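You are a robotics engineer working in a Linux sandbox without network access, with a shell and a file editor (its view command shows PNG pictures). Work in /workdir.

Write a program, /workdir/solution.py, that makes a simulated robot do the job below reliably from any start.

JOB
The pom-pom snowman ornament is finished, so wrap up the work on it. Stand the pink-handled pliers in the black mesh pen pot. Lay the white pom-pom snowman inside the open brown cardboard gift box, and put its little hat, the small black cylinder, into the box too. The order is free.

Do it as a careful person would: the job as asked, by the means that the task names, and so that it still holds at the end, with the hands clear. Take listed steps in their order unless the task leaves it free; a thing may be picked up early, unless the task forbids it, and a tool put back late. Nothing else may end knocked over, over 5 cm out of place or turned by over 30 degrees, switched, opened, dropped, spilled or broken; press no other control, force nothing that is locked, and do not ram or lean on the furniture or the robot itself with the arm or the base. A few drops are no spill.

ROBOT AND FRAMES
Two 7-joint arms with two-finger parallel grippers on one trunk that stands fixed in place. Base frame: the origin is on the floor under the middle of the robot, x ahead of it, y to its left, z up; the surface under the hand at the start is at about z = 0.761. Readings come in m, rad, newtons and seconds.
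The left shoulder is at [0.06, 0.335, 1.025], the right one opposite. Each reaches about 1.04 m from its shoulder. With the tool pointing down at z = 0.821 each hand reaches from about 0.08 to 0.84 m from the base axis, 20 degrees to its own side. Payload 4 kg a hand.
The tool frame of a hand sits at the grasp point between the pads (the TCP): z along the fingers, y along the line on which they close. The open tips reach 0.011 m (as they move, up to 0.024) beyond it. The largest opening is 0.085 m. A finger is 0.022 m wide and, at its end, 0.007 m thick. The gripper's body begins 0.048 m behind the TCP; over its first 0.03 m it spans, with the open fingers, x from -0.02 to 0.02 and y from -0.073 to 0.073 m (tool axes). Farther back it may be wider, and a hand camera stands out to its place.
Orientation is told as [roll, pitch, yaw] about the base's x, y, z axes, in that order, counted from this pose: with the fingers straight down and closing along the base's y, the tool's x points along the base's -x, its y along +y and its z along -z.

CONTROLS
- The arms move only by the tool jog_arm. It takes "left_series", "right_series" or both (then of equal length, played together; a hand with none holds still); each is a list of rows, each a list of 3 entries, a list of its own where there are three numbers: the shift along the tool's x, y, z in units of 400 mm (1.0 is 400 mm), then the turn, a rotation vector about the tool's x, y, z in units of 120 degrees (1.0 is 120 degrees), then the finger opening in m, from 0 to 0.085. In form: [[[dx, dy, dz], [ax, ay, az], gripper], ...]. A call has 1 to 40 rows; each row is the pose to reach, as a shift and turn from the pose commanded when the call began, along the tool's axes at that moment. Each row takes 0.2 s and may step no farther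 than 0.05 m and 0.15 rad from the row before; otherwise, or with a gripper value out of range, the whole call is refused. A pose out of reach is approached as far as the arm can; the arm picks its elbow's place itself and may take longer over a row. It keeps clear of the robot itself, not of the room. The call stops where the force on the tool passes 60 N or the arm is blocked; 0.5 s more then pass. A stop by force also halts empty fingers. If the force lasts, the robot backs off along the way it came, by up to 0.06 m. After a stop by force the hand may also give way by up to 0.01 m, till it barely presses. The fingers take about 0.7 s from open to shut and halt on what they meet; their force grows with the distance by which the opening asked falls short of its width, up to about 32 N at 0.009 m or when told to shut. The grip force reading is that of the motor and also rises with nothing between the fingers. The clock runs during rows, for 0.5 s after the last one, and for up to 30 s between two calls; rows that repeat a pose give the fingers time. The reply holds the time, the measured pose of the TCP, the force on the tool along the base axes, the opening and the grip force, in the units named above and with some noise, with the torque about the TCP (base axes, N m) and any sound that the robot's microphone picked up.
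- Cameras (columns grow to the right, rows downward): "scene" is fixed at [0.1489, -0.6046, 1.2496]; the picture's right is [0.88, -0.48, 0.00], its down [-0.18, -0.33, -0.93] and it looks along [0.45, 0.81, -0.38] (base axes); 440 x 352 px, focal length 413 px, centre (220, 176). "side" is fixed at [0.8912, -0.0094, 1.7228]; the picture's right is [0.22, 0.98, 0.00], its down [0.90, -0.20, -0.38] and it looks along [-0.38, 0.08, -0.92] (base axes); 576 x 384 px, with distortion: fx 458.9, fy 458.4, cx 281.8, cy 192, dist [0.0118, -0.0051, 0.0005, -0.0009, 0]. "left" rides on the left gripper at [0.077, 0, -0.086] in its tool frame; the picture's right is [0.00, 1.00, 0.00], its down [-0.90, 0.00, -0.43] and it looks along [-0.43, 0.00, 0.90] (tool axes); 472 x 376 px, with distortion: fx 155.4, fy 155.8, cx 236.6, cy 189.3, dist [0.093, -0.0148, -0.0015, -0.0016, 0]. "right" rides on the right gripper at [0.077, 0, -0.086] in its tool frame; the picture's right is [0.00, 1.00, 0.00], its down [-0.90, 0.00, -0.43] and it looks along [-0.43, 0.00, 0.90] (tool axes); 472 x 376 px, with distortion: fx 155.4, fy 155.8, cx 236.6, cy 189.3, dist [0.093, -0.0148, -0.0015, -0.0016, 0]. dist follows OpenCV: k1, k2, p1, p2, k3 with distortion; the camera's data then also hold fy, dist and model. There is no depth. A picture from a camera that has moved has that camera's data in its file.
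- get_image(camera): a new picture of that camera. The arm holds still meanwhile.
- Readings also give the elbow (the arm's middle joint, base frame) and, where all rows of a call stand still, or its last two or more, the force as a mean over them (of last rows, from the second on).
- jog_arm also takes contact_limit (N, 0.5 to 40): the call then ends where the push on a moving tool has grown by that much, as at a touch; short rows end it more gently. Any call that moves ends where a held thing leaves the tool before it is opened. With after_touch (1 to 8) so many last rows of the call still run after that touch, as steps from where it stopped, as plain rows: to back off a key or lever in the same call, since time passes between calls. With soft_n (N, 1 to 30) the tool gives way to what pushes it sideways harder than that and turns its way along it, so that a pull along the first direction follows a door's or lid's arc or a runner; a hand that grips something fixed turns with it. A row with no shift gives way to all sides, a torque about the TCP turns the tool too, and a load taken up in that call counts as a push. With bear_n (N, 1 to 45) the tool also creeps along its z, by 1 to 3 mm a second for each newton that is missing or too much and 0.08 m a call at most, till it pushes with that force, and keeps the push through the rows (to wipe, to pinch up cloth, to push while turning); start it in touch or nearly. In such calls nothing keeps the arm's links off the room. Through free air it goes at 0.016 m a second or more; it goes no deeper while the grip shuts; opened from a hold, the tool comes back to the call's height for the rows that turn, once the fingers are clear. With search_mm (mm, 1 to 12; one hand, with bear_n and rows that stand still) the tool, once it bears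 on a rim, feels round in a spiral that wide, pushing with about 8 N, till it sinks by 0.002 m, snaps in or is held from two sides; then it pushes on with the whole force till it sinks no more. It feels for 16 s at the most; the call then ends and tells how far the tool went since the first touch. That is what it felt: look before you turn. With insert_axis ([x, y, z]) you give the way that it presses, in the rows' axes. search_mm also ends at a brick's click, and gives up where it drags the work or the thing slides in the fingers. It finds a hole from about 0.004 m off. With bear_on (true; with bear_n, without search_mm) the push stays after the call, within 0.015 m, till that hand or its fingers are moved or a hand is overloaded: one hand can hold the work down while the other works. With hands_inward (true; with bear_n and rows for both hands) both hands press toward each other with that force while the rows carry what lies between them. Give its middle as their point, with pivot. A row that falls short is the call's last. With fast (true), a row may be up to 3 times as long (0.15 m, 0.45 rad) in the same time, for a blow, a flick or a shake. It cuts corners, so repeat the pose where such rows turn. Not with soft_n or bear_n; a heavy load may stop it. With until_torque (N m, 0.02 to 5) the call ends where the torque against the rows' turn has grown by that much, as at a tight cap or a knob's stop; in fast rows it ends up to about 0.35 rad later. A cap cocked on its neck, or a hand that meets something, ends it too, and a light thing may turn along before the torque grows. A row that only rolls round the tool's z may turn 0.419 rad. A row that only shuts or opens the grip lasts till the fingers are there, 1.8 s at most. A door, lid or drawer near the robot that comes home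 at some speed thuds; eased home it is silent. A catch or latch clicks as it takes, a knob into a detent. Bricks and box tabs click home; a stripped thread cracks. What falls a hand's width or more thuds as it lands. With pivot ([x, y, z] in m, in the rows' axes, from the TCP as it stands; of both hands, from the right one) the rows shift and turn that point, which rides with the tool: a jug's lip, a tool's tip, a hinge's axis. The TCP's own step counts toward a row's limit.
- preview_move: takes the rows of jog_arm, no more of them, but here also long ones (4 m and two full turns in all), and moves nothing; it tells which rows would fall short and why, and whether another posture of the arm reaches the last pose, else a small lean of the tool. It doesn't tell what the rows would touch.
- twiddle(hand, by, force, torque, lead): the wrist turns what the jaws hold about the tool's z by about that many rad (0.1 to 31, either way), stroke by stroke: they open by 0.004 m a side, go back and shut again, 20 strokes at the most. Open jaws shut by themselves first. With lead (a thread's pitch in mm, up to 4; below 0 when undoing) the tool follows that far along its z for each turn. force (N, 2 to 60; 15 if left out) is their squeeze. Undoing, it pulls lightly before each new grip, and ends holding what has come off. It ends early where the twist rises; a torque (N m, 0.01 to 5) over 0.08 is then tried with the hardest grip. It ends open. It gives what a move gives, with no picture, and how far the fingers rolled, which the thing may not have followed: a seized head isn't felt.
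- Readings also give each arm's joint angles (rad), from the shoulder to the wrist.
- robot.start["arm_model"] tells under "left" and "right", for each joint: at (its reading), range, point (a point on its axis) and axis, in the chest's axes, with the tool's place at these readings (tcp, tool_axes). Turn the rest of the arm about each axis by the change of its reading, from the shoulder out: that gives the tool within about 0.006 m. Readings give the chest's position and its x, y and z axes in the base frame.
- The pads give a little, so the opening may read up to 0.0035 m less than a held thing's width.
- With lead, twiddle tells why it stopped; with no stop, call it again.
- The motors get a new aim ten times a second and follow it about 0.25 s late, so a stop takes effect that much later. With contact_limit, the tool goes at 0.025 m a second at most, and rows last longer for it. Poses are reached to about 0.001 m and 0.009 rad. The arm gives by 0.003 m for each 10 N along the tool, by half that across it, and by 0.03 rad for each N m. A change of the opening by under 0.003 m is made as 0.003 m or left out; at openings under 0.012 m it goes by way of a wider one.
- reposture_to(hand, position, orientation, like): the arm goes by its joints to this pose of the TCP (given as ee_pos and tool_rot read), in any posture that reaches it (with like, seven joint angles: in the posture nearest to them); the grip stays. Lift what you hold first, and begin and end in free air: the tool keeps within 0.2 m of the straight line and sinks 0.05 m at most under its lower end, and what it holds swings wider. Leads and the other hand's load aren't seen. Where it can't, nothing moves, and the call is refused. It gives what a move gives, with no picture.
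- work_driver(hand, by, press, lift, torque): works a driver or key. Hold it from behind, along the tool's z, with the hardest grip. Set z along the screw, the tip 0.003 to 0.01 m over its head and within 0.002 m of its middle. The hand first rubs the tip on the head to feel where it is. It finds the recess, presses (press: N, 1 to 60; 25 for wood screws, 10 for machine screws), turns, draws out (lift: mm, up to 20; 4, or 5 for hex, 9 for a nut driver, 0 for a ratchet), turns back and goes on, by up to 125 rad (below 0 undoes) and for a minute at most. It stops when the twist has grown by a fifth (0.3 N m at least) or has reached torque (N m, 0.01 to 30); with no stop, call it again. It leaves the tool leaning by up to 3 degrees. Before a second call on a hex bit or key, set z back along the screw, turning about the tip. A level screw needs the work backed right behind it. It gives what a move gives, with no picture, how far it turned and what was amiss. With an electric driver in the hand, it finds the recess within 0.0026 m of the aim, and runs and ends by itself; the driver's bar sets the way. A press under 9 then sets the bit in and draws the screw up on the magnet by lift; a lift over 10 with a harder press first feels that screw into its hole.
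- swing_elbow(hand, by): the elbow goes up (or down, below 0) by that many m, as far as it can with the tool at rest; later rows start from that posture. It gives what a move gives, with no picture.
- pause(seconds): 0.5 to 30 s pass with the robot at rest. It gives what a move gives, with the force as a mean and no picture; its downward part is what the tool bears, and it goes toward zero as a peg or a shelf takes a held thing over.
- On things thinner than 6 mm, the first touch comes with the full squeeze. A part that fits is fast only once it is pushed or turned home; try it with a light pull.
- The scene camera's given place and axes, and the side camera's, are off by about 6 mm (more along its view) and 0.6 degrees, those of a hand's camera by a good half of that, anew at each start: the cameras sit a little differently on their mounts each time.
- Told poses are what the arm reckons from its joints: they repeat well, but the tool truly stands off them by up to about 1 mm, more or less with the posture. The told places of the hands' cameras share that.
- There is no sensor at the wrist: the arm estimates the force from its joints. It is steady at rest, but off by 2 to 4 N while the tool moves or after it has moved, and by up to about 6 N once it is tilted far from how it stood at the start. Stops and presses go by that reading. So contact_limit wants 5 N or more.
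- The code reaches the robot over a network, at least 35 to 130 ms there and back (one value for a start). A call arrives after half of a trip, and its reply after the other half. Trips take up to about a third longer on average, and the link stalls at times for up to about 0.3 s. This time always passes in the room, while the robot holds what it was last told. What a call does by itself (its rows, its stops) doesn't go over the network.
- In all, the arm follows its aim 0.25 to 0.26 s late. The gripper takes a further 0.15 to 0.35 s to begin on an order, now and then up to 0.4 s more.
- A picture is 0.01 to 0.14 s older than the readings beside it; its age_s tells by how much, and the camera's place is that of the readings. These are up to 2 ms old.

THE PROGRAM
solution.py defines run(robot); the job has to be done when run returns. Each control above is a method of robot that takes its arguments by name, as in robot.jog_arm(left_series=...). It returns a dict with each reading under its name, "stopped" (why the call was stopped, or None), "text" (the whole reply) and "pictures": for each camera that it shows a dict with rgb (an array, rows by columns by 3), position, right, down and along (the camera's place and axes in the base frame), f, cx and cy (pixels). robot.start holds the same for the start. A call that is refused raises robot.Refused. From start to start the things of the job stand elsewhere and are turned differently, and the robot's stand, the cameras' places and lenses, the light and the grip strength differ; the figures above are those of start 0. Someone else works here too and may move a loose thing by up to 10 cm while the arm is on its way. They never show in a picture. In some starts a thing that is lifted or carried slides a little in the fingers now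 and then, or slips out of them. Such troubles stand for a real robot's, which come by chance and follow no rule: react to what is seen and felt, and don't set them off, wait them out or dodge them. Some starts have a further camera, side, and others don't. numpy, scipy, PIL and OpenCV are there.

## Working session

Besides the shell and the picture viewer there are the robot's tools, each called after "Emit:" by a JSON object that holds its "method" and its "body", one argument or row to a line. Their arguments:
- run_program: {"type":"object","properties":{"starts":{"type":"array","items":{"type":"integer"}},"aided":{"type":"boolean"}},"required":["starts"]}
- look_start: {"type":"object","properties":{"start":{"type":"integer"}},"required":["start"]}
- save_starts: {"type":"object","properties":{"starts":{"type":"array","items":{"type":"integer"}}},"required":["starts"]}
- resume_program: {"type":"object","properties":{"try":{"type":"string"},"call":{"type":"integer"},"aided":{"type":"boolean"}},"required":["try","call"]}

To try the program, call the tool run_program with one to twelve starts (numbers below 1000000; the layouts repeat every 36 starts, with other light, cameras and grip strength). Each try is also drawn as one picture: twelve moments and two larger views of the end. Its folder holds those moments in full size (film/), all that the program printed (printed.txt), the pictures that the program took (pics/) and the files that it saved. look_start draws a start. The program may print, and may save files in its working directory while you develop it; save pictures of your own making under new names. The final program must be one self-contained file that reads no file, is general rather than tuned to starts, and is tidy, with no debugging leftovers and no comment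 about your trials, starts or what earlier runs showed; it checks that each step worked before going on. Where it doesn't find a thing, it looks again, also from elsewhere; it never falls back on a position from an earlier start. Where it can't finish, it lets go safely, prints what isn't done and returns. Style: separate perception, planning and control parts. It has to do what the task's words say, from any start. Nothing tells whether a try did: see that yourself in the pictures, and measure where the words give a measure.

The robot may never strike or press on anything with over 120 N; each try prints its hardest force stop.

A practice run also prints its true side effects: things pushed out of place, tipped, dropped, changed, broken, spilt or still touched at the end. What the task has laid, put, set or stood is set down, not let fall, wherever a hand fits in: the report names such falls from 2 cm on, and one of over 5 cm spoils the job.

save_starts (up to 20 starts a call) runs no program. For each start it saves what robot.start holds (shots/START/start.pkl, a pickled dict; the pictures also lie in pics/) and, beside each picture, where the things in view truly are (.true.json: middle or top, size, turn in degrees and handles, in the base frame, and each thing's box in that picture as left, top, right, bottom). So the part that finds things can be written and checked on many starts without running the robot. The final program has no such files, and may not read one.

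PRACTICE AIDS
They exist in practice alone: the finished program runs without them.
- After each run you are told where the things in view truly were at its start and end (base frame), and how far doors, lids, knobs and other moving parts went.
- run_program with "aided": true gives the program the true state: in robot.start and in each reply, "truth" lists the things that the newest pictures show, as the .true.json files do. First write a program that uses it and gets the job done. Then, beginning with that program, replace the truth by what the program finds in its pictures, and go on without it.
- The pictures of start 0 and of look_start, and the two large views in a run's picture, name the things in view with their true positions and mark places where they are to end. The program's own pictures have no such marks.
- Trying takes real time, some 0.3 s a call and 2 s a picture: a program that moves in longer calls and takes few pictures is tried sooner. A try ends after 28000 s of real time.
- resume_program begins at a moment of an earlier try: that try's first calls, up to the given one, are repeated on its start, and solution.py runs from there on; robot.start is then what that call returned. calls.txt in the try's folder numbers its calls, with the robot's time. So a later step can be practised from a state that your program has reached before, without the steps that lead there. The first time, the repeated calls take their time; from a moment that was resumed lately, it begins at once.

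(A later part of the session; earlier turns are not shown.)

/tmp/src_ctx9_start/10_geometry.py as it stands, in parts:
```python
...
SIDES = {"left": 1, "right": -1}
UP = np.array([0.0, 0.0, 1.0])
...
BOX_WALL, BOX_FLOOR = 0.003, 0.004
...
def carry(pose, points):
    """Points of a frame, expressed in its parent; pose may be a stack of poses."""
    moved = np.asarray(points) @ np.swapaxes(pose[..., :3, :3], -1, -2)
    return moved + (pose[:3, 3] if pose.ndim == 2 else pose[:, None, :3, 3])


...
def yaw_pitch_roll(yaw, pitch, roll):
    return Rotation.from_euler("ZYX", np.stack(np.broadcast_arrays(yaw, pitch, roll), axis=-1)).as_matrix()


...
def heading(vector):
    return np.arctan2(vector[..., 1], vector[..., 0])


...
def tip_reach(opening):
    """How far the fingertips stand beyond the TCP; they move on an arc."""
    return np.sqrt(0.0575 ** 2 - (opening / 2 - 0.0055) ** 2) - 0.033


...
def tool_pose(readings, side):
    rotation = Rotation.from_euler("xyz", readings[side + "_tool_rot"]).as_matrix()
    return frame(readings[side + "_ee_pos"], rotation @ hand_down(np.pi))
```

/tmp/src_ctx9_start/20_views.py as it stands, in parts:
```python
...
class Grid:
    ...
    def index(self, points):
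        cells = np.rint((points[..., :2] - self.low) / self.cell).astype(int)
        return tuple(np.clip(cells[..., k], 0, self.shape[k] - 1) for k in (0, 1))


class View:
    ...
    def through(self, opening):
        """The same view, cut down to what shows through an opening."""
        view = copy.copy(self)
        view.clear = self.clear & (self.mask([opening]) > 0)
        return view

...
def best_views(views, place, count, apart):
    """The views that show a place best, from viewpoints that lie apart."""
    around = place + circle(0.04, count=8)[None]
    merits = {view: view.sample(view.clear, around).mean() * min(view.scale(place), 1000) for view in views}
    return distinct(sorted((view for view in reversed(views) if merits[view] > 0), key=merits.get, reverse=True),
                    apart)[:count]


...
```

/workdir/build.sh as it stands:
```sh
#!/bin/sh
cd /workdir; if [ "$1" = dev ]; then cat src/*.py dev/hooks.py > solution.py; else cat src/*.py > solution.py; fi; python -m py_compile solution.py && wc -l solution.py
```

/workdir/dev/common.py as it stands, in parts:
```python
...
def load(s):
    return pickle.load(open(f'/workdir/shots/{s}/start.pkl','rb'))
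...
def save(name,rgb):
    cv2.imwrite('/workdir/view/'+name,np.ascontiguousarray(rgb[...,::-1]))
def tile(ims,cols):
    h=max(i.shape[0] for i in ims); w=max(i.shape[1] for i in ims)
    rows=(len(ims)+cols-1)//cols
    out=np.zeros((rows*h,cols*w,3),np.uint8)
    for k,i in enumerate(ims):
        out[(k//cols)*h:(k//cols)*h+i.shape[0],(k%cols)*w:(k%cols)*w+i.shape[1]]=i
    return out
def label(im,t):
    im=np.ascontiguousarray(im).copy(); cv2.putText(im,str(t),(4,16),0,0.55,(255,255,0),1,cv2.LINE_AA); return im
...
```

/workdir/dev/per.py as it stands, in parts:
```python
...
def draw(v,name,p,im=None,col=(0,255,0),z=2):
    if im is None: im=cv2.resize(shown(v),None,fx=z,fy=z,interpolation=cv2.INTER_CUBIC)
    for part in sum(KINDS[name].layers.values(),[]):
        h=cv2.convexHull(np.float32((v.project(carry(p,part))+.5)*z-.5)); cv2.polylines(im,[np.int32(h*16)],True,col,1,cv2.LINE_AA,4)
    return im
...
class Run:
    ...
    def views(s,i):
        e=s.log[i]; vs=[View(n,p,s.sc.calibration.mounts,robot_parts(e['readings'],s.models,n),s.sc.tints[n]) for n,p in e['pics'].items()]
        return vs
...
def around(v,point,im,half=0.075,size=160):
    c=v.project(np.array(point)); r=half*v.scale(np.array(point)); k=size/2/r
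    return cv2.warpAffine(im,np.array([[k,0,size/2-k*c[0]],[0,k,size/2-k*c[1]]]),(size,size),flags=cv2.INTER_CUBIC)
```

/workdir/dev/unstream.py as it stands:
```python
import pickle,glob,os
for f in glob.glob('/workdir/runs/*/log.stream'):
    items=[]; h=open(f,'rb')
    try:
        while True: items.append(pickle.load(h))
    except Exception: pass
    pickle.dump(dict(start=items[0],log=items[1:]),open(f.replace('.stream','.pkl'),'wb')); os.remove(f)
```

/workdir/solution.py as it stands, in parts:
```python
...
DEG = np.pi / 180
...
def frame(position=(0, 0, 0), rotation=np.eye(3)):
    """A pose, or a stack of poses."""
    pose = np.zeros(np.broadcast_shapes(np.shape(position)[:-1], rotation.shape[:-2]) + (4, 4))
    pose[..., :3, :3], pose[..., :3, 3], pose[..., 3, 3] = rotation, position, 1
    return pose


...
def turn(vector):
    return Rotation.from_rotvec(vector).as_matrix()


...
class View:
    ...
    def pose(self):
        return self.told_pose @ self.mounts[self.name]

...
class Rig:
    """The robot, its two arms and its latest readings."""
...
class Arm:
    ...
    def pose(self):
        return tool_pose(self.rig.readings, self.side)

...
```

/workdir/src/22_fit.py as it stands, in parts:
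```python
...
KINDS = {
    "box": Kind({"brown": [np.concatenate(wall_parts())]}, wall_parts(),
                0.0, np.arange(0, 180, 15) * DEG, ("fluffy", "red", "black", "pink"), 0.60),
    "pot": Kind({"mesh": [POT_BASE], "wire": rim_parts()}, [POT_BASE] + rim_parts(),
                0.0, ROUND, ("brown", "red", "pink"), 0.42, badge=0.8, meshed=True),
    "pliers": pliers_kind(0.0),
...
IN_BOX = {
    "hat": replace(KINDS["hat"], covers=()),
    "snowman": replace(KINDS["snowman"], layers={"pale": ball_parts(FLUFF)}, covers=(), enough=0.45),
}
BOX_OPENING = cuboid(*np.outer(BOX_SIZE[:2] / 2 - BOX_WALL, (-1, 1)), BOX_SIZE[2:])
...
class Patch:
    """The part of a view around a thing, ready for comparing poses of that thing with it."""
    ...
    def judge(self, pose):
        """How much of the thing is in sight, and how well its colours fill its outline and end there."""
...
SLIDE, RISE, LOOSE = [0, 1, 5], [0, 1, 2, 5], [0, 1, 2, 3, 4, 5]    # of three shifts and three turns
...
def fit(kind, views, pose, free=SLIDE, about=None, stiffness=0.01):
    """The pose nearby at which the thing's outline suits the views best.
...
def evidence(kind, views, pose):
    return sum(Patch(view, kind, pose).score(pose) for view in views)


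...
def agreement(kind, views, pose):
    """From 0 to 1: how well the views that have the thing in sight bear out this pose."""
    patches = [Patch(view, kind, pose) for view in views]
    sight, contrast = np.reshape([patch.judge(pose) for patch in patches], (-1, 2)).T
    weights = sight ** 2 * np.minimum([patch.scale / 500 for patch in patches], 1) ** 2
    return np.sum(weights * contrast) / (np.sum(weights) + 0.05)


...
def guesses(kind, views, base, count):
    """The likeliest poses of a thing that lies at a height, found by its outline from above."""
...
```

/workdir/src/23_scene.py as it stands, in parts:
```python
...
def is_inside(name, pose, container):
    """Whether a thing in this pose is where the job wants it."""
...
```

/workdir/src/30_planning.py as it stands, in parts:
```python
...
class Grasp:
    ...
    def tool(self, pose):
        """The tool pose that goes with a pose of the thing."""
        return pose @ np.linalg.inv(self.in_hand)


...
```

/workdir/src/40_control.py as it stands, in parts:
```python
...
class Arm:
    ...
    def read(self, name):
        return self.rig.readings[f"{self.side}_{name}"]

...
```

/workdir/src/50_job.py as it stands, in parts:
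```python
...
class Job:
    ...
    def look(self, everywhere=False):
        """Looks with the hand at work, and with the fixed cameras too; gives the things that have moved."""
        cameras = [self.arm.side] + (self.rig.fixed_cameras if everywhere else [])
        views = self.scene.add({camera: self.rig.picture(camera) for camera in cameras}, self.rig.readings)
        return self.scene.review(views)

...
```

View /workdir/view/a.png

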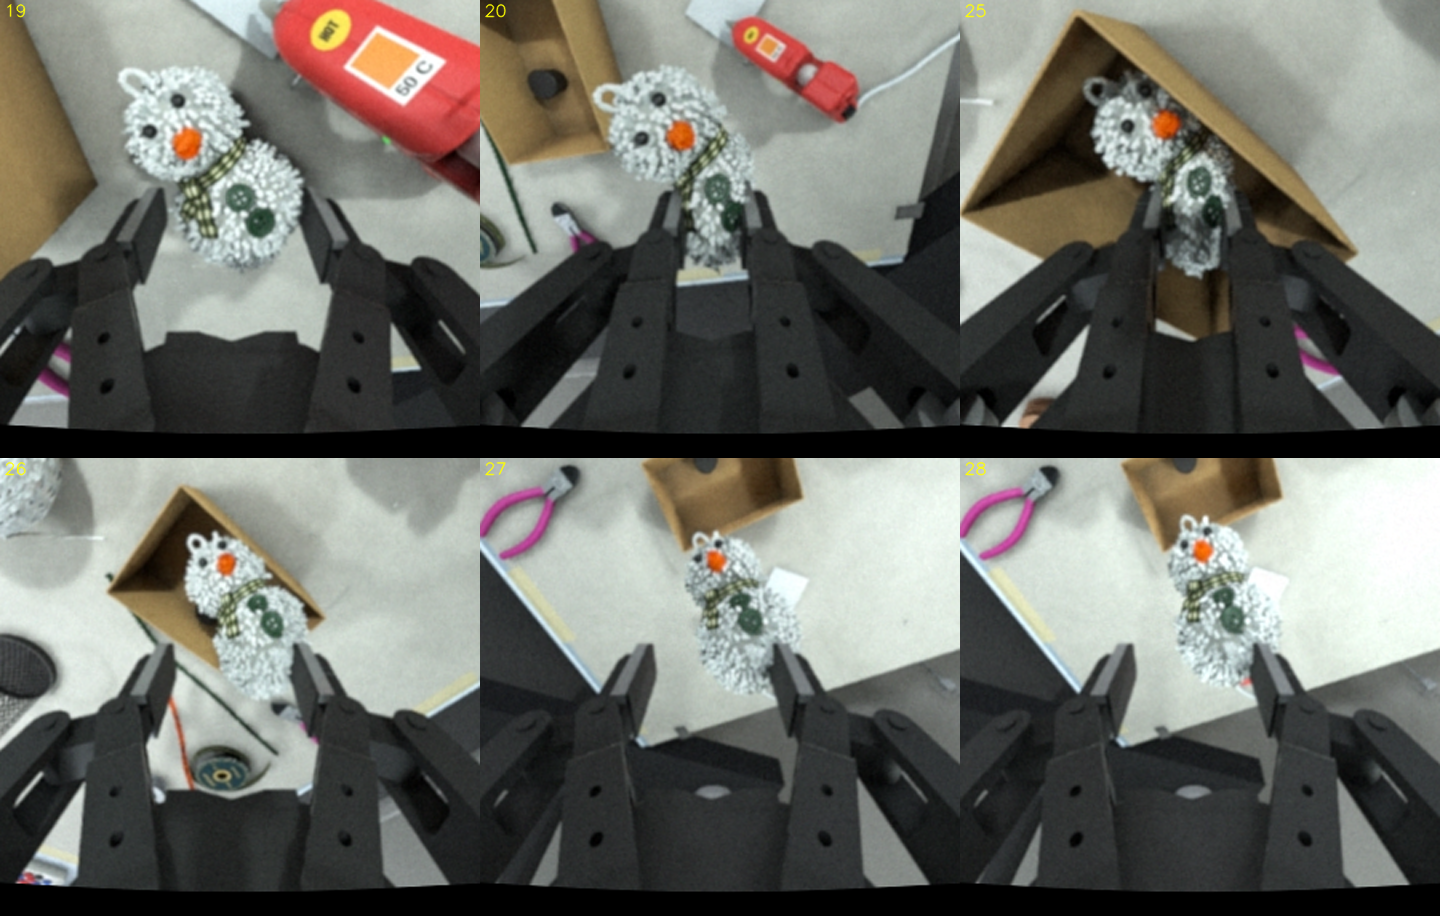

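```bash
cd /workdir && cat > /tmp/v.py <<'E'
exec(open('/workdir/dev/per.py').read())
R=Run('039_start272'); ims=[]
for i in (26,27,28):
    e=R.log[i]; T=tool_pose(e['readings'],'right'); t=e['truth']['pom-pom snowman']
    for v in R.views(i):
        ims.append(label(around(v,carry(T,[0,0.015,0.03]),v.rgb,0.06,420),f'{i} {v.name}'))
save('a.png',tile(ims,3))
E
python /tmp/v.py; grep -n "" runs/039_start272/calls.txt | sed -n 66,80p | cut -c1-100; sed -n 1,60p src/10_geometry.py | grep -n "BALL\|FLUFF\|BOX_"; grep -n "BALL_RADII\|FLUFF =" src/1*.py src/2[01]*.py
```

```text
66:66 114.1 s get_image
67:67 115.0 s jog_arm
68:68 117.0 s jog_arm
69:69 117.1 s get_image
70:70 119.1 s jog_arm
71:71 119.2 s get_image
72:72 120.7 s jog_arm
73:73 123.5 s jog_arm
74:74 124.7 s jog_arm
75:75 124.7 s get_image
76:76 124.8 s get_image
77:77 125.1 s get_image
78:78 132.3 s jog_arm
79:79 132.4 s get_image
80:80 132.5 s get_image
12:BOX_SIZE = np.array([0.125, 0.085, 0.070])      # frame: middle of the underside, x lengthwise
13:BOX_WALL, BOX_FLOOR = 0.003, 0.004
16:BALL_CENTRES = np.array([[0, 0, 0], [0.046, 0, -0.005]])    # snowman: body, head
17:BALL_RADII = np.array([0.026, 0.021])
18:FLUFF = 0.003                                   # loose yarn around each ball
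src/10_geometry.py:17:BALL_RADII = np.array([0.026, 0.021])
src/10_geometry.py:18:FLUFF = 0.003                                   # loose yarn around each ball
```

View /workdir/view/a.png

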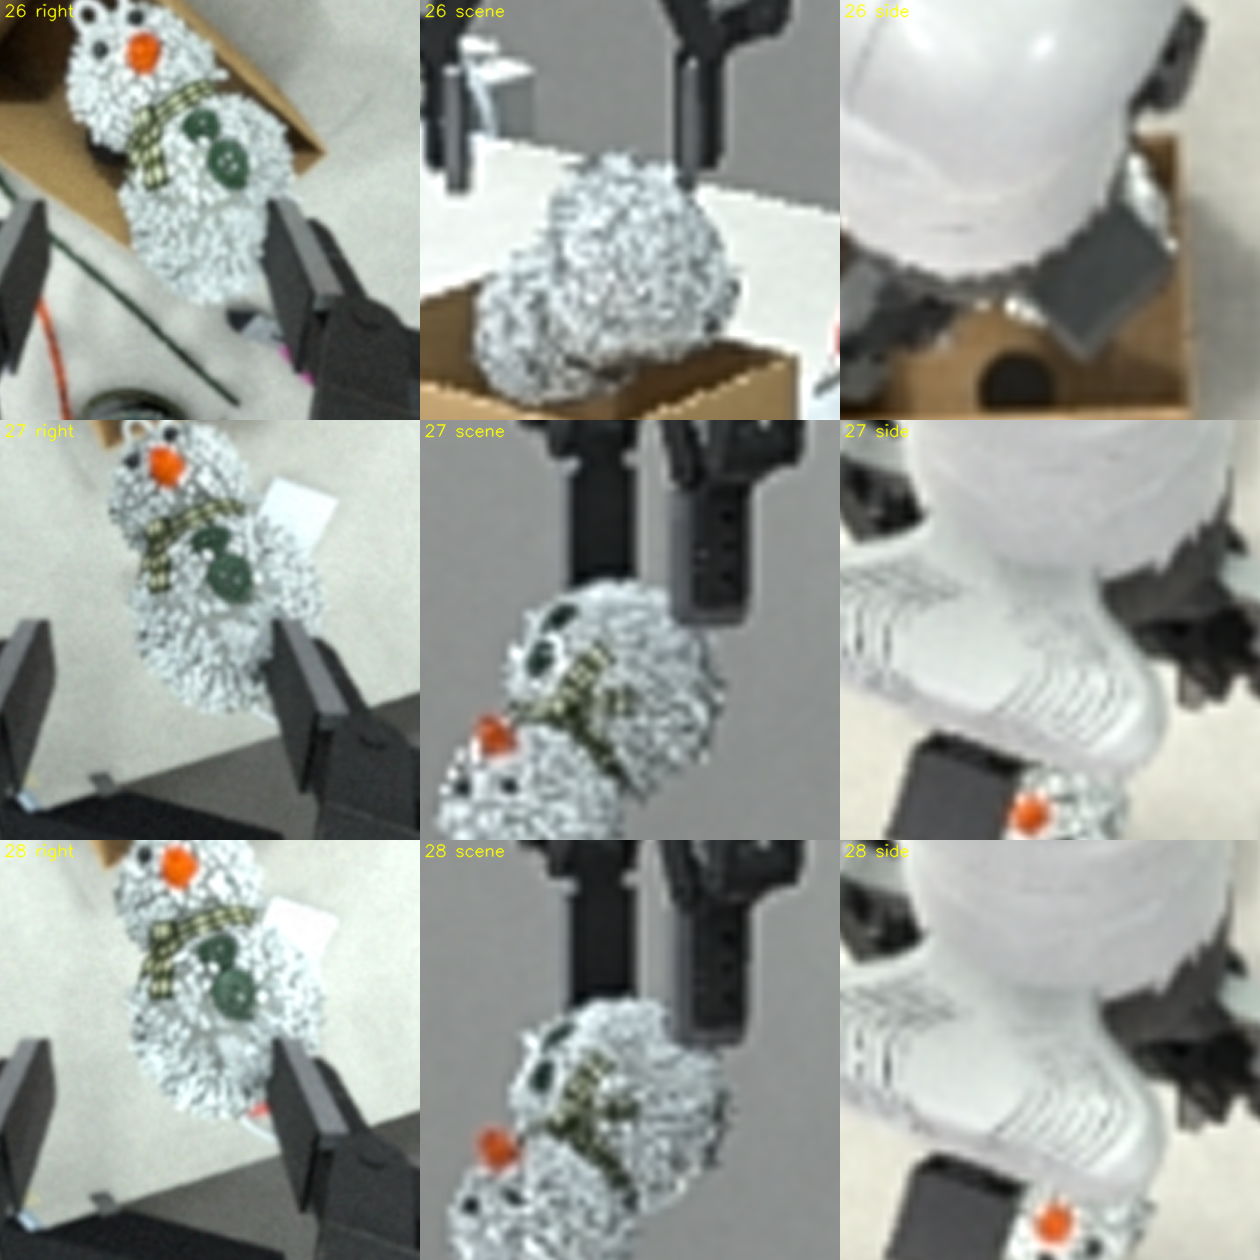

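```bash
cd /workdir && cat > dev/shed.py <<'E'
# usage: shed.py TRY "python statements"   builds a solution for trying manoeuvres from a resumed moment
import sys,pickle,subprocess,numpy as np
subprocess.run(['/workdir/build.sh'])
st=pickle.load(open(f'/workdir/runs/{sys.argv[1]}/log.pkl','rb'))
def plain(o): return {k:plain(v) for k,v in o.items()} if isinstance(o,dict) else np.asarray(o).tolist()
body='\n'.join('    '+l for l in sys.argv[3].strip().split('\n'))
open('/workdir/solution.py','a').write(f'''
_MODEL={plain(st['start']['arm_model'])!r}
def run(robot):
    s=robot.start; s.update(robot.pause(seconds=0.5)); s['arm_model']=_MODEL
    s['pictures']={{'scene':0}}
    rig=Rig(robot); arm=rig.arms[{sys.argv[2]!r}]; arm.opening=round(arm.read('grip_width'),3); P0=arm.pose
    def tell(tag):
        r=robot.get_image(camera=arm.side); T={{t['name']:t for t in r['truth'] if 'top' not in t}}
        c=np.array(T['pom-pom snowman']['centre']) if 'pom-pom snowman' in T else np.zeros(3)
        print(tag,'tool',np.rint(arm.pose[:3,3]*1e3),'snow',np.rint(c*1e3),'in tool',np.rint(carry(np.linalg.inv(arm.pose),c)*1e3),'box',T.get('gift box',{{}}).get('centre'))
    def at(z,dx=0,dy=0,spin=0): return frame([P0[0,3],P0[1,3],z],P0[:3,:3])@frame([dx,dy,0],turn([0,0,spin*DEG]))
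{body}
''')
E
python dev/shed.py 039_start272 right "
tell('start')
arm.move(at(0.84),step=0.006); tell('low')
arm.move(at(0.817),step=0.006); tell('lowest')
arm.move(at(0.857),step=0.004); tell('up40')
arm.move(at(0.90),step=0.01); tell('up')
"
```

```text
1953 solution.py
```

Emit:
{"method": "resume_program", "body": {
  "try": "039_start272",
  "call": 77,
  "aided": true
}}

```text
start 272: the program ran to its end; ended at 135 s after 10 calls; force stops 0; side effects: none; picture: runs/040_start272/film.png
truly, at the start (base frame, m): cutting pliers middle [0.555, 0.102, 0.766], turned -35.0 degrees; pen pot middle [0.89, -0.02, 0.81], turned -122.0 degrees; pom-pom snowman middle [0.536, -0.151, 0.784]; gift box top [0.658, -0.106, 0.765], turned -45.0 degrees; toy hat crown middle [0.591, -0.032, 0.774], turned -7.0 degrees; gift box middle [0.658, -0.106, 0.796], turned -45.0 degrees; glue gun middle [0.494, -0.222, 0.81], turned 3.0 degrees; glue gun trigger middle [0.479, -0.223, 0.791], turned to -0.0 degrees (shut 0.0, open 16.0); pliers handle middle [0.544, 0.083, 0.766], turned to -0.0 degrees (shut 0.0, open 38.0); drip tile middle [0.572, -0.23, 0.763], turned -87.0 degrees; checked ribbon middle [0.674, 0.17, 0.766], its own corners [[0.687, 0.194, 0.763], [0.615, 0.156, 0.761], [0.616, 0.155, 0.77], [0.687, 0.194, 0.772]], 36% lying open; ribbon spool middle [0.682, 0.167, 0.767], turned -69.0 degrees; pipe cleaner middle [0.691, 0.017, 0.763]; pipe cleaner middle [0.731, 0.125, 0.763]
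truly, at the end (base frame, m): cutting pliers middle [0.555, 0.102, 0.766], turned -35.0 degrees; pen pot middle [0.89, -0.02, 0.81], turned -122.0 degrees; pom-pom snowman middle [0.647, -0.109, 0.788]; gift box top [0.658, -0.106, 0.765], turned -45.0 degrees; toy hat crown middle [0.671, -0.081, 0.776], turned 107.0 degrees; gift box middle [0.658, -0.106, 0.796], turned -45.0 degrees; pipe cleaner middle [0.691, 0.017, 0.763]; yarn end middle [0.786, -0.152, 0.776]; drip tile middle [0.572, -0.23, 0.763], turned -87.0 degrees; wire stand middle [0.529, -0.221, 0.767], turned to -0.0 degrees (shut 0.0, open 100.0); yarn ball middle [0.808, -0.212, 0.806], turned -115.0 degrees; glue gun middle [0.494, -0.222, 0.81], turned 3.0 degrees; glue gun trigger middle [0.479, -0.223, 0.791], turned to -0.0 degrees (shut 0.0, open 16.0); pliers handle middle [0.544, 0.083, 0.766], turned to -0.0 degrees (shut 0.0, open 38.0); pipe cleaner middle [0.731, 0.125, 0.763]; ribbon spool middle [0.682, 0.167, 0.767], turned -69.0 degrees
truly, parts that move: glue gun trigger turns from 0 (shut) to 16 (open) degrees: -0 at the start, -0 to -0 on the way, -0 at the end; pliers handle turns from 0 (shut) to 38 (open) degrees: -0 at the start, -0 to -0 on the way, -0 at the end; grey second winding arch turns from 0 (shut) to 120 (open) degrees: 0 at the start, 0 to 0 on the way, 0 at the end; grey first winding arch turns from 0 (shut) to 120 (open) degrees: -0 at the start, -0 to -0 on the way, -0 at the end; brown second winding arch turns from 0 (shut) to 120 (open) degrees: -0 at the start, -0 to -0 on the way, -0 at the end; wire stand turns from 0 (shut) to 100 (open) degrees: -0 at the start, -0 to -0 on the way, -0 at the end
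start tool [648. -98. 901.] snow [ 639. -105.  848.] in tool [ 8.  9. 53.] box [0.658, -0.106, 0.796]
low tool [648. -98. 840.] snow [ 642. -104.  797.] in tool [ 7.  5. 43.] box [0.658, -0.106, 0.796]
lowest tool [649. -97. 817.] snow [ 648. -108.  787.] in tool [11. -0. 30.] box [0.658, -0.106, 0.796]
up40 tool [649. -99. 857.] snow [ 647. -109.  788.] in tool [10.  1. 69.] box [0.658, -0.106, 0.796]
up tool [647. -98. 900.] snow [ 647. -109.  788.] in tool [ 11.  -0. 112.] box [0.658, -0.106, 0.796]
```

```bash
cd /workdir && sed -i "s#subprocess.run(\['/workdir/build.sh'\])#subprocess.run(['/workdir/build.sh','dev'])#; s#^def run(robot):#def _run(robot):#; s#    s\['pictures'\]={{'scene':0}}#    s['pictures']={{c:robot.get_image(camera=c)['pictures'][c] for c in {list(st['log'][0]['pics'])!r}}}#; s#    rig=Rig(robot); arm=#    job=Job(robot); rig=job.rig; job.arm=arm=#" dev/shed.py && python - <<'E'
s=open('/workdir/dev/shed.py').read()
a=s.index("    def tell(tag):"); b=s.index("    def at(")
s=s[:a]+'''    def tell(tag):
        _TRUTH.pop('pom-pom snowman',0); job.look(everywhere=True); c=np.array(_TRUTH.get('pom-pom snowman',{{}}).get('centre',[0,0,0]))
        print(len(_LOG)-1,tag,'z',round(arm.pose[2,3]*1e3),'snow',np.rint(c*1e3),'in tool',np.rint(carry(np.linalg.inv(arm.pose),c)*1e3)); return c
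'''+s[b:]
open('/workdir/dev/shed.py','w').write(s)
E
python dev/shed.py 039_start272 right "
for k in range(16):
    arm.grip((0.022,0.014,0.008,0.018)[k%4]); arm.move(at(0.835)); arm.move(at(0.815)); arm.grip(0.058)
    arm.move(at(0.857),step=0.004); arm.move(at(0.90),step=0.02); c=tell('up')
    for dip in range(3):
        if c[2]<0.825: break
        arm.feel(at(0.815)); arm.move(at(0.857),step=0.004); arm.move(at(0.90),step=0.02); c=tell('  dipped')
    arm.grip(0.064); arm.feel(at(0.812))
"
```

```text
2008 solution.py
```

Emit:
{"method": "resume_program", "body": {
  "try": "039_start272",
  "call": 71,
  "aided": true
}}

```text
start 272: the program ran to its end; ended at 362 s after 187 calls; force stops 0; side effects: none; picture: runs/041_start272/film.png
truly, at the start (base frame, m): cutting pliers middle [0.555, 0.102, 0.766], turned -35.0 degrees; pen pot middle [0.89, -0.02, 0.81], turned -122.0 degrees; pom-pom snowman middle [0.536, -0.151, 0.784]; gift box top [0.658, -0.106, 0.765], turned -45.0 degrees; toy hat crown middle [0.591, -0.032, 0.774], turned -7.0 degrees; gift box middle [0.658, -0.106, 0.796], turned -45.0 degrees; glue gun middle [0.494, -0.222, 0.81], turned 3.0 degrees; glue gun trigger middle [0.479, -0.223, 0.791], turned to -0.0 degrees (shut 0.0, open 16.0); pliers handle middle [0.544, 0.083, 0.766], turned to -0.0 degrees (shut 0.0, open 38.0); drip tile middle [0.572, -0.23, 0.763], turned -87.0 degrees; checked ribbon middle [0.674, 0.17, 0.766], its own corners [[0.687, 0.194, 0.763], [0.615, 0.156, 0.761], [0.616, 0.155, 0.77], [0.687, 0.194, 0.772]], 36% lying open; ribbon spool middle [0.682, 0.167, 0.767], turned -69.0 degrees; pipe cleaner middle [0.691, 0.017, 0.763]; pipe cleaner middle [0.731, 0.125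, 0.763]
truly, at the end (base frame, m): cutting pliers middle [0.555, 0.102, 0.766], turned -35.0 degrees; pen pot middle [0.89, -0.02, 0.81], turned -122.0 degrees; pom-pom snowman middle [0.655, -0.122, 0.789]; gift box top [0.662, -0.115, 0.765], turned -52.0 degrees; toy hat crown middle [0.671, -0.083, 0.776], turned 102.0 degrees; gift box middle [0.662, -0.115, 0.796], turned -52.0 degrees; pipe cleaner middle [0.691, 0.017, 0.763]; yarn end middle [0.786, -0.152, 0.776]; drip tile middle [0.572, -0.23, 0.763], turned -87.0 degrees; wire stand middle [0.529, -0.221, 0.767], turned to -0.0 degrees (shut 0.0, open 100.0); yarn ball middle [0.808, -0.212, 0.806], turned -115.0 degrees; glue gun middle [0.494, -0.222, 0.81], turned 3.0 degrees; glue gun trigger middle [0.479, -0.223, 0.791], turned to -0.0 degrees (shut 0.0, open 16.0); pliers handle middle [0.544, 0.083, 0.766], turned to -0.0 degrees (shut 0.0, open 38.0); pipe cleaner middle [0.731, 0.125, 0.763]; ribbon spool middle [0.682, 0.167, 0.767], turned -69.0 degrees
truly, parts that move: glue gun trigger turns from 0 (shut) to 16 (open) degrees: -0 at the start, -0 to -0 on the way, -0 at the end; pliers handle turns from 0 (shut) to 38 (open) degrees: -0 at the start, -0 to -0 on the way, -0 at the end; grey second winding arch turns from 0 (shut) to 120 (open) degrees: 0 at the start, 0 to 0 on the way, 0 at the end; grey first winding arch turns from 0 (shut) to 120 (open) degrees: -0 at the start, -0 to -0 on the way, -0 at the end; brown second winding arch turns from 0 (shut) to 120 (open) degrees: -0 at the start, -0 to -0 on the way, -0 at the end; wire stand turns from 0 (shut) to 100 (open) degrees: -0 at the start, -0 to -0 on the way, -0 at the end
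1 up z 900 snow [ 654. -110.  789.] in tool [ 11.  -6. 111.]
2 up z 899 snow [ 659. -113.  789.] in tool [ 14. -12. 110.]
3 up z 900 snow [ 666. -119.  864.] in tool [ 20. -19.  36.]
4   dipped z 901 snow [ 662. -122.  794.] in tool [ 23. -15. 107.]
5 up z 899 snow [ 668. -124.  789.] in tool [ 23. -21. 110.]
6 up z 900 snow [ 664. -123.  788.] in tool [ 23. -18. 112.]
7 up z 900 snow [ 669. -124.  788.] in tool [ 24. -23. 112.]
8 up z 900 snow [ 668. -128.  789.] in tool [ 29. -22. 111.]
9 up z 899 snow [ 667. -127.  789.] in tool [ 27. -21. 110.]
10 up z 900 snow [ 666. -126.  788.] in tool [ 27. -19. 112.]
11 up z 900 snow [ 665. -125.  788.] in tool [ 26. -18. 112.]
12 up z 900 snow [ 667. -126.  789.] in tool [ 27. -20. 111.]
13 up z 900 snow [ 665. -125.  788.] in tool [ 26. -19. 112.]
14 up z 900 snow [ 664. -123.  788.] in tool [ 24. -18. 112.]
15 up z 900 snow [ 664. -125.  788.] in tool [ 25. -17. 112.]
16 up z 901 snow [ 650. -120.  792.] in tool [ 21.  -3. 109.]
17 up z 901 snow [ 656. -121.  789.] in tool [ 21.  -9. 112.]
t 362 looks 18 cpu 8 mem 221
```

```bash
cd /workdir && python dev/brief.py 041 >/dev/null; cat > /tmp/c.py <<'E'
exec(open('/workdir/dev/per.py').read())
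def hanging_poses(tool,opening):
    tips=carry(tool,[[0,s*opening/2,tip_reach(opening)] for s in (1,-1)])
    out=[]
    for tip in tips:
        inward=(tool[:3,3]-tip)*[1,1,0]; inward/=np.linalg.norm(inward)
        c=tip+0.008*inward-0.020*UP
        for yaw in np.arange(0,360,30)*DEG:
            for pitch in (15*DEG,45*DEG):
                out.append(frame(c,yaw_pitch_roll(yaw,pitch,0)))
    return out
cases=[('039_start272',26,'039_start272'),('041_start272',3,'039_start272'),('039_start272',27,'039_start272')]
for d in sorted(glob.glob('/workdir/runs/03[0269]*')):
    n=d.split('/')[-1]
    try: L=pickle.load(open(d+'/log.pkl','rb'))['log']
    except Exception: continue
    for i in range(1,len(L)):
        if L[i-1]['load'] and L[i-1]['load']['name']=='snowman' and not L[i]['load'] and L[i]['tag']=='place' and n!='039_start272': cases.append((n,i,n))
for n,i,src in cases:
    S=Run(src); 
    if n!=src:
        Lg=pickle.load(open(f'/workdir/runs/{n}/log.pkl','rb'))['log']; box=S.log[26]['poses']['box']; S.log=Lg
    else: box=S.pose(i,'box')
    e=S.log[i]; vs=S.views(i); side=[v.name for v in vs if v.name in SIDES][0]; T=tool_pose(e['readings'],side); k=KINDS['snowman']
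    t0=time.time()
    ps=hanging_poses(T,e['readings'][side+'_grip_width']); 
    g=max(ps,key=lambda p:evidence(k,vs,p)); h=fit(k,vs,g,LOOSE,stiffness=0.3)
    t1=time.time()-t0
    kb=IN_BOX['snowman']; views=[v.through(carry(box,BOX_OPENING)) for v in best_views(vs,box[:3,3],6,0.04)]
    poses=[fit(kb,views,q) for q in guesses(kb,views,box[2,3]+BOX_FLOOR,2)]; b=max(poses,key=lambda p:evidence(kb,views,p))
    c=e['truth']['pom-pom snowman']['centre']
    print(n[-8:],i,'z',round(c[2]*1e3),'hang %.2f'%agreement(k,vs,h),[ '%s %.1f/%.2f'%(v.name[:2],*Patch(v,k,h).judge(h)) for v in vs],'dz',round((h[2,3]-T[2,3])*1e3),'| box %.2f'%agreement(kb,views,b),is_inside('snowman',b,box),'%.1fs'%t1,flush=True)
E
timeout 560 python /tmp/c.py 2>&1 | sed "s/'//g"
```

```text
start272 26 z 849 hang 0.69 [ri 0.6/0.82, sc 0.8/0.66, si 0.0/0.00] dz -41 | box 0.21 True 0.3s
start272 3 z 864 hang 0.67 [ri 0.8/0.65, sc 0.5/0.88, si 0.0/0.00] dz -34 | box 0.08 True 0.3s
start272 27 z 945 hang 0.78 [ri 0.6/0.89, sc 0.6/0.76, si 0.0/0.00] dz -40 | box 0.02 False 0.3s
start193 33 z 789 hang 0.60 [le 0.3/0.91, sc 0.2/0.96, si 0.0/0.00] dz -62 | box 0.69 True 0.3s
start198 26 z 798 hang 0.71 [ri 0.4/0.96, sc 0.1/0.29, si 0.1/0.95] dz -56 | box 0.69 True 0.3s
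start202 29 z 792 hang 0.51 [ri 0.5/0.55, sc 0.2/0.83, si 0.0/0.00] dz -54 | box 0.81 True 0.3s
start203 26 z 791 hang 0.72 [le 0.3/0.94, sc 0.3/0.87, si 0.0/0.00] dz -67 | box 0.77 True 0.3s
start204 26 z 791 hang 0.61 [ri 0.3/0.87, sc 0.3/0.60, si 0.0/0.00] dz -46 | box 0.76 True 0.3s
start205 26 z 794 hang 0.64 [ri 0.3/0.91, sc 0.3/0.70, si 0.0/0.02] dz -61 | box 0.68 True 0.3s
start206 28 z 790 hang 0.57 [ri 0.4/0.83, sc 0.2/0.20, si 0.0/0.52] dz -62 | box 0.79 True 0.3s
start207 25 z 790 hang 0.30 [le 0.4/0.70, sc 0.4/-0.01, si 0.0/0.00] dz -29 | box 0.62 True 0.3s
start208 26 z 789 hang 0.69 [ri 0.4/0.87, sc 0.2/0.86, si 0.0/0.00] dz -49 | box 0.77 True 0.3s
start209 26 z 789 hang 0.69 [le 0.4/0.91, sc 0.2/0.89, si 0.1/0.65] dz -62 | box 0.74 True 0.3s
start210 26 z 789 hang 0.60 [ri 0.4/0.78, sc 0.1/0.72, si 0.2/0.41] dz -61 | box 0.77 True 0.3s
start211 26 z 794 hang 0.63 [ri 0.4/0.85, sc 0.1/0.06, si 0.0/0.00] dz -72 | box 0.74 True 0.3s
start193 24 z 789 hang 0.50 [le 0.4/0.67, sc 0.0/-0.09, si 0.0/0.00] dz -33 | box 0.64 True 0.3s
start198 31 z 797 hang 0.70 [ri 0.4/0.97, sc 0.1/0.25, si 0.1/0.96] dz -56 | box 0.70 True 0.3s
start212 30 z 789 hang 0.59 [ri 0.3/0.86, sc 0.2/0.78, si 0.0/0.69] dz -71 | box 0.81 True 0.3s
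start213 26 z 789 hang 0.36 [ri 0.3/0.54, sc 0.1/0.43, si 0.0/0.03] dz -52 | box 0.79 True 0.3s
start214 26 z 789 hang 0.70 [ri 0.4/0.89, sc 0.2/0.78, si 0.0/0.00] dz -65 | box 0.77 True 0.3s
start215 24 z 789 hang 0.60 [le 0.4/0.81, sc 0.1/0.53, si 0.0/0.00] dz -41 | box 0.73 True 0.2s
start216 26 z 789 hang 0.69 [ri 0.4/0.91, sc 0.1/0.76, si 0.0/0.51] dz -57 | box 0.75 True 0.3s
start217 26 z 792 hang 0.64 [ri 0.3/0.91, sc 0.2/0.62, si 0.0/0.37] dz -64 | box 0.74 True 0.3s
start218 31 z 790 hang 0.76 [ri 0.4/0.91, sc 0.3/0.93, si 0.0/0.97] dz -71 | box 0.51 True 0.3s
start219 26 z 789 hang 0.62 [ri 0.3/0.87, sc 0.1/0.82, si 0.0/0.50] dz -48 | box 0.72 True 0.3s
start220 26 z 793 hang 0.63 [ri 0.3/0.88, sc 0.2/0.92, si 0.0/0.00] dz -68 | box 0.74 True 0.3s
start234 26 z 798 hang 0.59 [ri 0.4/0.77, sc 0.1/0.34, si 0.0/0.91] dz -55 | box 0.68 True 0.3s
start260 26 z 789 hang 0.67 [ri 0.4/0.87, sc 0.1/0.79, si 0.0/0.00] dz -56 | box 0.77 True 0.3s
start261 26 z 789 hang 0.74 [ri 0.4/0.88, sc 0.0/0.20, si 0.2/0.96] dz -73 | box 0.76 True 0.3s
start262 31 z 803 hang 0.58 [ri 0.3/0.94, sc 0.4/0.52, si 0.0/0.99] dz -33 | box 0.66 True 0.3s
start263 32 z 790 hang 0.52 [ri 0.3/0.74, sc 0.2/0.77, si 0.0/0.00] dz -56 | box 0.77 True 0.3s
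start264 26 z 789 hang 0.63 [ri 0.4/0.77, sc 0.0/-0.04, si 0.3/0.81] dz -34 | box 0.66 True 0.3s
start265 24 z 790 hang 0.62 [le 0.3/0.95, sc 0.2/0.59, si 0.0/0.00] dz -48 | box 0.76 True 0.3s
start266 26 z 791 hang 0.34 [ri 0.3/0.88, sc 0.4/0.03, si 0.0/0.81] dz -61 | box 0.72 True 0.3s
start267 32 z 789 hang 0.48 [ri 0.4/0.65, sc 0.0/0.00, si 0.0/0.67] dz -35 | box 0.60 True 0.3s
start268 24 z 789 hang 0.71 [ri 0.4/0.91, sc 0.2/0.88, si 0.1/0.48] dz -67 | box 0.77 True 0.3s
start269 26 z 789 hang 0.32 [ri 0.3/0.53, sc 0.1/0.71, si 0.0/0.88] dz -54 | box 0.79 True 0.3s
start270 26 z 802 hang 0.69 [ri 0.4/0.78, sc 0.3/0.90, si 0.0/0.73] dz -70 | box 0.64 True 0.3s
start271 26 z 789 hang 0.71 [ri 0.3/0.94, sc 0.2/0.86, si 0.0/0.00] dz -66 | box 0.72 True 0.3s
start273 24 z 789 hang 0.62 [le 0.4/0.81, sc 0.1/0.67, si 0.1/0.98] dz -46 | box 0.74 True 0.3s
start274 24 z 789 hang 0.70 [ri 0.4/0.85, sc 0.3/0.89, si 0.2/0.66] dz -66 | box 0.80 True 0.3s
start275 26 z 792 hang 0.60 [le 0.3/0.88, sc 0.2/0.86, si 0.0/0.00] dz -58 | box 0.75 True 0.3s
start276 26 z 790 hang 0.60 [ri 0.3/0.95, sc 0.0/0.44, si 0.0/0.00] dz -64 | box 0.70 True 0.3s
start277 26 z 795 hang 0.58 [ri 0.6/0.65, sc 0.2/0.71, si 0.0/0.00] dz -57 | box 0.75 True 0.3s
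start278 36 z 790 hang 0.43 [ri 0.4/0.70, sc 0.3/0.01, si 0.0/0.00] dz -59 | box 0.79 True 0.3s
start279 24 z 794 hang 0.54 [le 0.6/0.55, sc 0.2/0.82, si 0.2/0.93] dz -59 | box 0.72 True 0.3s
start280 26 z 789 hang 0.60 [ri 0.3/0.86, sc 0.1/0.70, si 0.0/0.96] dz -39 | box 0.74 True 0.2s
start281 26 z 789 hang 0.65 [le 0.4/0.90, sc 0.2/0.66, si 0.0/-0.59] dz -66 | box 0.70 True 0.3s
start282 31 z 791 hang 0.55 [ri 0.6/0.62, sc 0.1/0.78, si 0.0/0.00] dz -54 | box 0.83 True 0.3s
start283 44 z 789 hang 0.57 [ri 0.3/0.91, sc 0.1/0.74, si 0.0/0.64] dz -69 | box 0.77 True 0.3s
```

```bash
cd /workdir && grep -n "" runs/039_start283/calls.log | sed 's/ q \[[^]]*\]//' | cut -c1-150 | awk '/plan snowman/{f=1} f{print} /plan pliers/{exit}' | grep -v "pick [lr]" | head -70; python - <<'E'
import pickle
L=pickle.load(open('/workdir/runs/039_start283/log.pkl','rb'))['log']
last=None
for i,e in enumerate(L):
    b=e['truth'].get('gift box'); b=b and (b['centre'],b['yaw'])
    if b!=last: print(i,e['tag'],b); last=b
E
```

```text
66:      plan snowman ('right', 66, 'tilt', 13) 6.1s
68:   look 21 ['right'] 
69:      plan snowman ('right', 66, 'tilt', 13) 5.9s
71:   look 22 ['right'] 
73:   look 23 ['right'] 
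76:   look 24 ['right'] 
78:133 pick/rise r 6  [560, -176, 923] [10, -8, 176] F [-1, 3, 2] w 0.0236 2.9  
79:   look 25 ['right'] load snowman seen True merit 0.65 slid 0 d[0, 0, 0] [0, 0, 0]
80:138 place r 21  [676, -135, 952] [5, -21, 37] F [-2, 0, 2] w 0.0232 2.3  
81:   look 26 ['right', 'scene', 'side'] load snowman seen True merit 0.60 slid 8 d[6, 0, -3] [0, 7, 0]
82:141 place r 4  [682, -132, 931] [5, -28, 47] F [-1, 0, 2] w 0.0232 2.8  
83:   look 27 ['right'] load snowman seen True merit 0.60 slid 0 d[0, 0, 0] [0, 0, 0]
84:143 place r 5  [682, -130, 893] [5, -28, 46] F [-2, 1, 1] w 0.0232 2.5  
85:   look 28 ['right'] load snowman seen True merit 0.59 slid 0 d[0, 0, 0] [0, 0, 0]
86:144 place r 1  [682, -131, 891] [5, -28, 46] F [0, -1, 1] w 0.0232 2.7  
87:146 place r 2 G [682, -131, 857] [5, -28, 47] F [0, 2, 2] w 0.0232 2.6  
88:   look 29 ['right'] load snowman seen True merit 0.43 slid 9 d[-4, 0, -9] [0, -2, 0]
89:149 place r 2 G [682, -130, 821] [5, -28, 47] F [1, 0, 3] w 0.0232 3.1  
90:   look 30 ['right'] load snowman seen True merit 0.04 slid 0 d[0, 0, 0] [0, 0, 0]
91:      UNCONFIRMED box sight 0.57 agree 0.72 shift 22
92:      search box 1 views NOT FOUND true [692, -130, 796]
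93:151 recover/rise r 6  [682, -130, 922] [5, -28, 47] F [-4, 2, -1] w 0.0232 2.8  
94:   look 31 ['right', 'scene', 'side'] load snowman seen True merit 0.53 slid 0 d[0, 0, 0] [0, 0, 0]
95:      search box 4 views ([692, -128, 796], 'tilt', 0, 'agree 0.95', '') true [692, -130, 796]
96:   look 32 ['right', 'scene', 'side'] load snowman seen True merit 0.52 slid 0 d[0, 0, 0] [0, 0, 0]
97:158 recover/lay_down r 20  [560, -176, 910] [10, -8, 176] F [-2, 3, 0] w 0.0232 2.4  
98:159 recover/lay_down r 3  [560, -176, 853] [9, -8, 176] F [-4, 1, 0] w 0.0232 2.2  
99:162 recover/lay_down r 3 G [559, -176, 804] [10, -8, 176] F [-2, 2, 2] w 0.0232 3.2  
100:163 recover/lay_down r 1  [559, -176, 804] [10, -8, 176] F [-2, 3, 0] w 0.058 0.1  
101:164 recover/lay_down/let_go r 1  [559, -176, 804] [10, -8, 176] F [-2, 3, 0] w 0.0663 0.1  
102:166 recover/lay_down/rise r 6  [558, -177, 906] [10, -8, 176] F [-2, 1, -1] w 0.066 0.1  
103:   look 33 ['right', 'scene', 'side'] 
104:      search snowman 3 views ([575, -190, 787], 'tilt', 0, 'agree 0.79', '') true [570, -187, 784]
105:      plan snowman ('right', 66, 'tilt', 8) 5.7s
107:   look 34 ['right'] 
108:      plan snowman ('right', 66, 'tilt', 8) 5.2s
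110:   look 35 ['right'] 
112:   look 36 ['right'] 
115:   look 37 ['right'] 
117:192 pick/rise r 6  [552, -181, 924] [0, 8, 129] F [-1, 1, 1] w 0.0236 3.3  
118:   look 38 ['right'] load snowman seen True merit 0.52 slid 0 d[0, 0, 0] [0, 0, 0]
119:195 place r 6  [690, -124, 953] [-10, -14, 106] F [-3, 0, 0] w 0.0232 2.9  
120:   look 39 ['right', 'scene', 'side'] load snowman seen True merit 0.47 slid 0 d[0, 0, 0] [0, 0, 0]
121:197 place r 2  [690, -122, 932] [-10, -14, 107] F [-2, 0, 1] w 0.0232 2.7  
122:   look 40 ['right'] load snowman seen True merit 0.45 slid 0 d[0, 0, 0] [0, 0, 0]
123:199 place r 5  [689, -122, 895] [-10, -15, 107] F [-2, 1, 0] w 0.0232 2.5  
124:   look 41 ['right'] load snowman seen True merit 0.50 slid 9 d[6, 0, 7] [0, 2, 0]
125:200 place r 1  [688, -123, 900] [-10, -14, 106] F [0, 2, 0] w 0.0232 2.4  
126:202 place r 2 G [689, -123, 864] [-10, -14, 107] F [-4, 1, 1] w 0.0232 2.8  
127:   look 42 ['right'] load snowman seen True merit 0.49 slid 0 d[0, 0, 0] [0, 0, 0]
128:205 place r 3 G [690, -122, 820] [-10, -14, 107] F [-2, 3, 2] w 0.0232 3.4  
129:   look 43 ['right'] load snowman seen True merit 0.38 slid 18 d[-8, 0, -13] [0, 9, 0]
130:207 place/let_go r 1  [689, -122, 819] [-10, -14, 107] F [-3, 3, 1] w 0.0583 0.0  
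131:210 place r 11  [689, -123, 859] [-10, -14, 107] F [-3, 0, 0] w 0.0583 0.0  
132:211 place/rise r 3  [689, -123, 909] [-10, -14, 107] F [-1, -1, 1] w 0.0583 0.1  
133:   look 44 ['right', 'scene', 'side'] 
134:      search snowman 3 views ([707, -128, 791], 'tilt', 0, 'agree 0.83', 'stowed') true [705, -128, 789]
135:      plan pliers ('left', 70, 'tilt', 0) 1.2s
0  ([0.676, -0.14, 0.796], -24.0)
29 place ([0.677, -0.138, 0.798], -24.0)
30 place ([0.692, -0.13, 0.796], -12.0)
```

```bash
cd /workdir && cat > /tmp/v.py <<'E'
exec(open('/workdir/dev/per.py').read())
R=Run('039_start283'); ims=[]
for i in (25,26,27,28,29,30):
    e=R.log[i]; T=tool_pose(e['readings'],'right'); t=e['truth']['pom-pom snowman']; ih=R.log[i+1]['load']['in_hand']
    print(i,'true centre in tool',carry(np.linalg.inv(T),t['centre'])*1e3,'believed',carry(ih,[0.018,0,0])*1e3, 'box err',(e['poses']['box'][:2,3]-e['truth']['gift box']['centre'][:2])*1e3, heading(e['poses']['box'][:3,0])/DEG,e['truth']['gift box'])
    v=[v for v in R.views(i) if v.name=='right'][0]
    im=cv2.resize(v.rgb,None,fx=2,fy=2,interpolation=cv2.INTER_CUBIC); im=draw(v,'snowman',T@ih,im); im=draw(v,'box',e['poses']['box'],im,col=(255,0,255))
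    ims.append(label(im[200:700,200:740].copy(),str(i)))
save('a.png',tile(ims,3))
E
python /tmp/v.py
```

```text
25 true centre in tool [14.6  5.3 22.2] believed [16.7  6.5 15. ] box err [ 1. -1.] 156.14943015518247 {'name': 'gift box', 'centre': [0.676, -0.14, 0.796], 'size': [0.125, 0.085, 0.07], 'yaw': -24.0, 'tilt': 1, 'foot_top_z': [0.761, 0.832]}
26 true centre in tool [16.7  6.7 22.5] believed [22.   6.5  9.7] box err [ 1.2 -1.2] 156.12062798965496 {'name': 'gift box', 'centre': [0.676, -0.14, 0.796], 'size': [0.125, 0.085, 0.07], 'yaw': -24.0, 'tilt': 1, 'foot_top_z': [0.761, 0.832]}
27 true centre in tool [16.4  6.4 22.4] believed [22.   6.5  9.7] box err [ 1.1 -1.1] 155.95872772385786 {'name': 'gift box', 'centre': [0.676, -0.14, 0.796], 'size': [0.125, 0.085, 0.07], 'yaw': -24.0, 'tilt': 1, 'foot_top_z': [0.761, 0.832]}
28 true centre in tool [16.7  6.9 22.9] believed [22.   6.5  9.7] box err [ 1.  -1.1] 156.06015688638675 {'name': 'gift box', 'centre': [0.676, -0.14, 0.796], 'size': [0.125, 0.085, 0.07], 'yaw': -24.0, 'tilt': 1, 'foot_top_z': [0.761, 0.832]}
29 true centre in tool [14.2  6.6 25.1] believed [18.1  6.5  1.1] box err [ 0.1 -3. ] 156.07360032127892 {'name': 'gift box', 'centre': [0.677, -0.138, 0.798], 'size': [0.125, 0.085, 0.07], 'yaw': -24.0, 'tilt': 3, 'foot_top_z': [0.761, 0.836]}
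30 true centre in tool [15.3  6.8 21.8] believed [18.1  6.5  1.1] box err [-15.  -10.9] 156.177596492009 {'name': 'gift box', 'centre': [0.692, -0.13, 0.796], 'size': [0.125, 0.085, 0.07], 'yaw': -12.0, 'tilt': 0, 'foot_top_z': [0.761, 0.831]}
```

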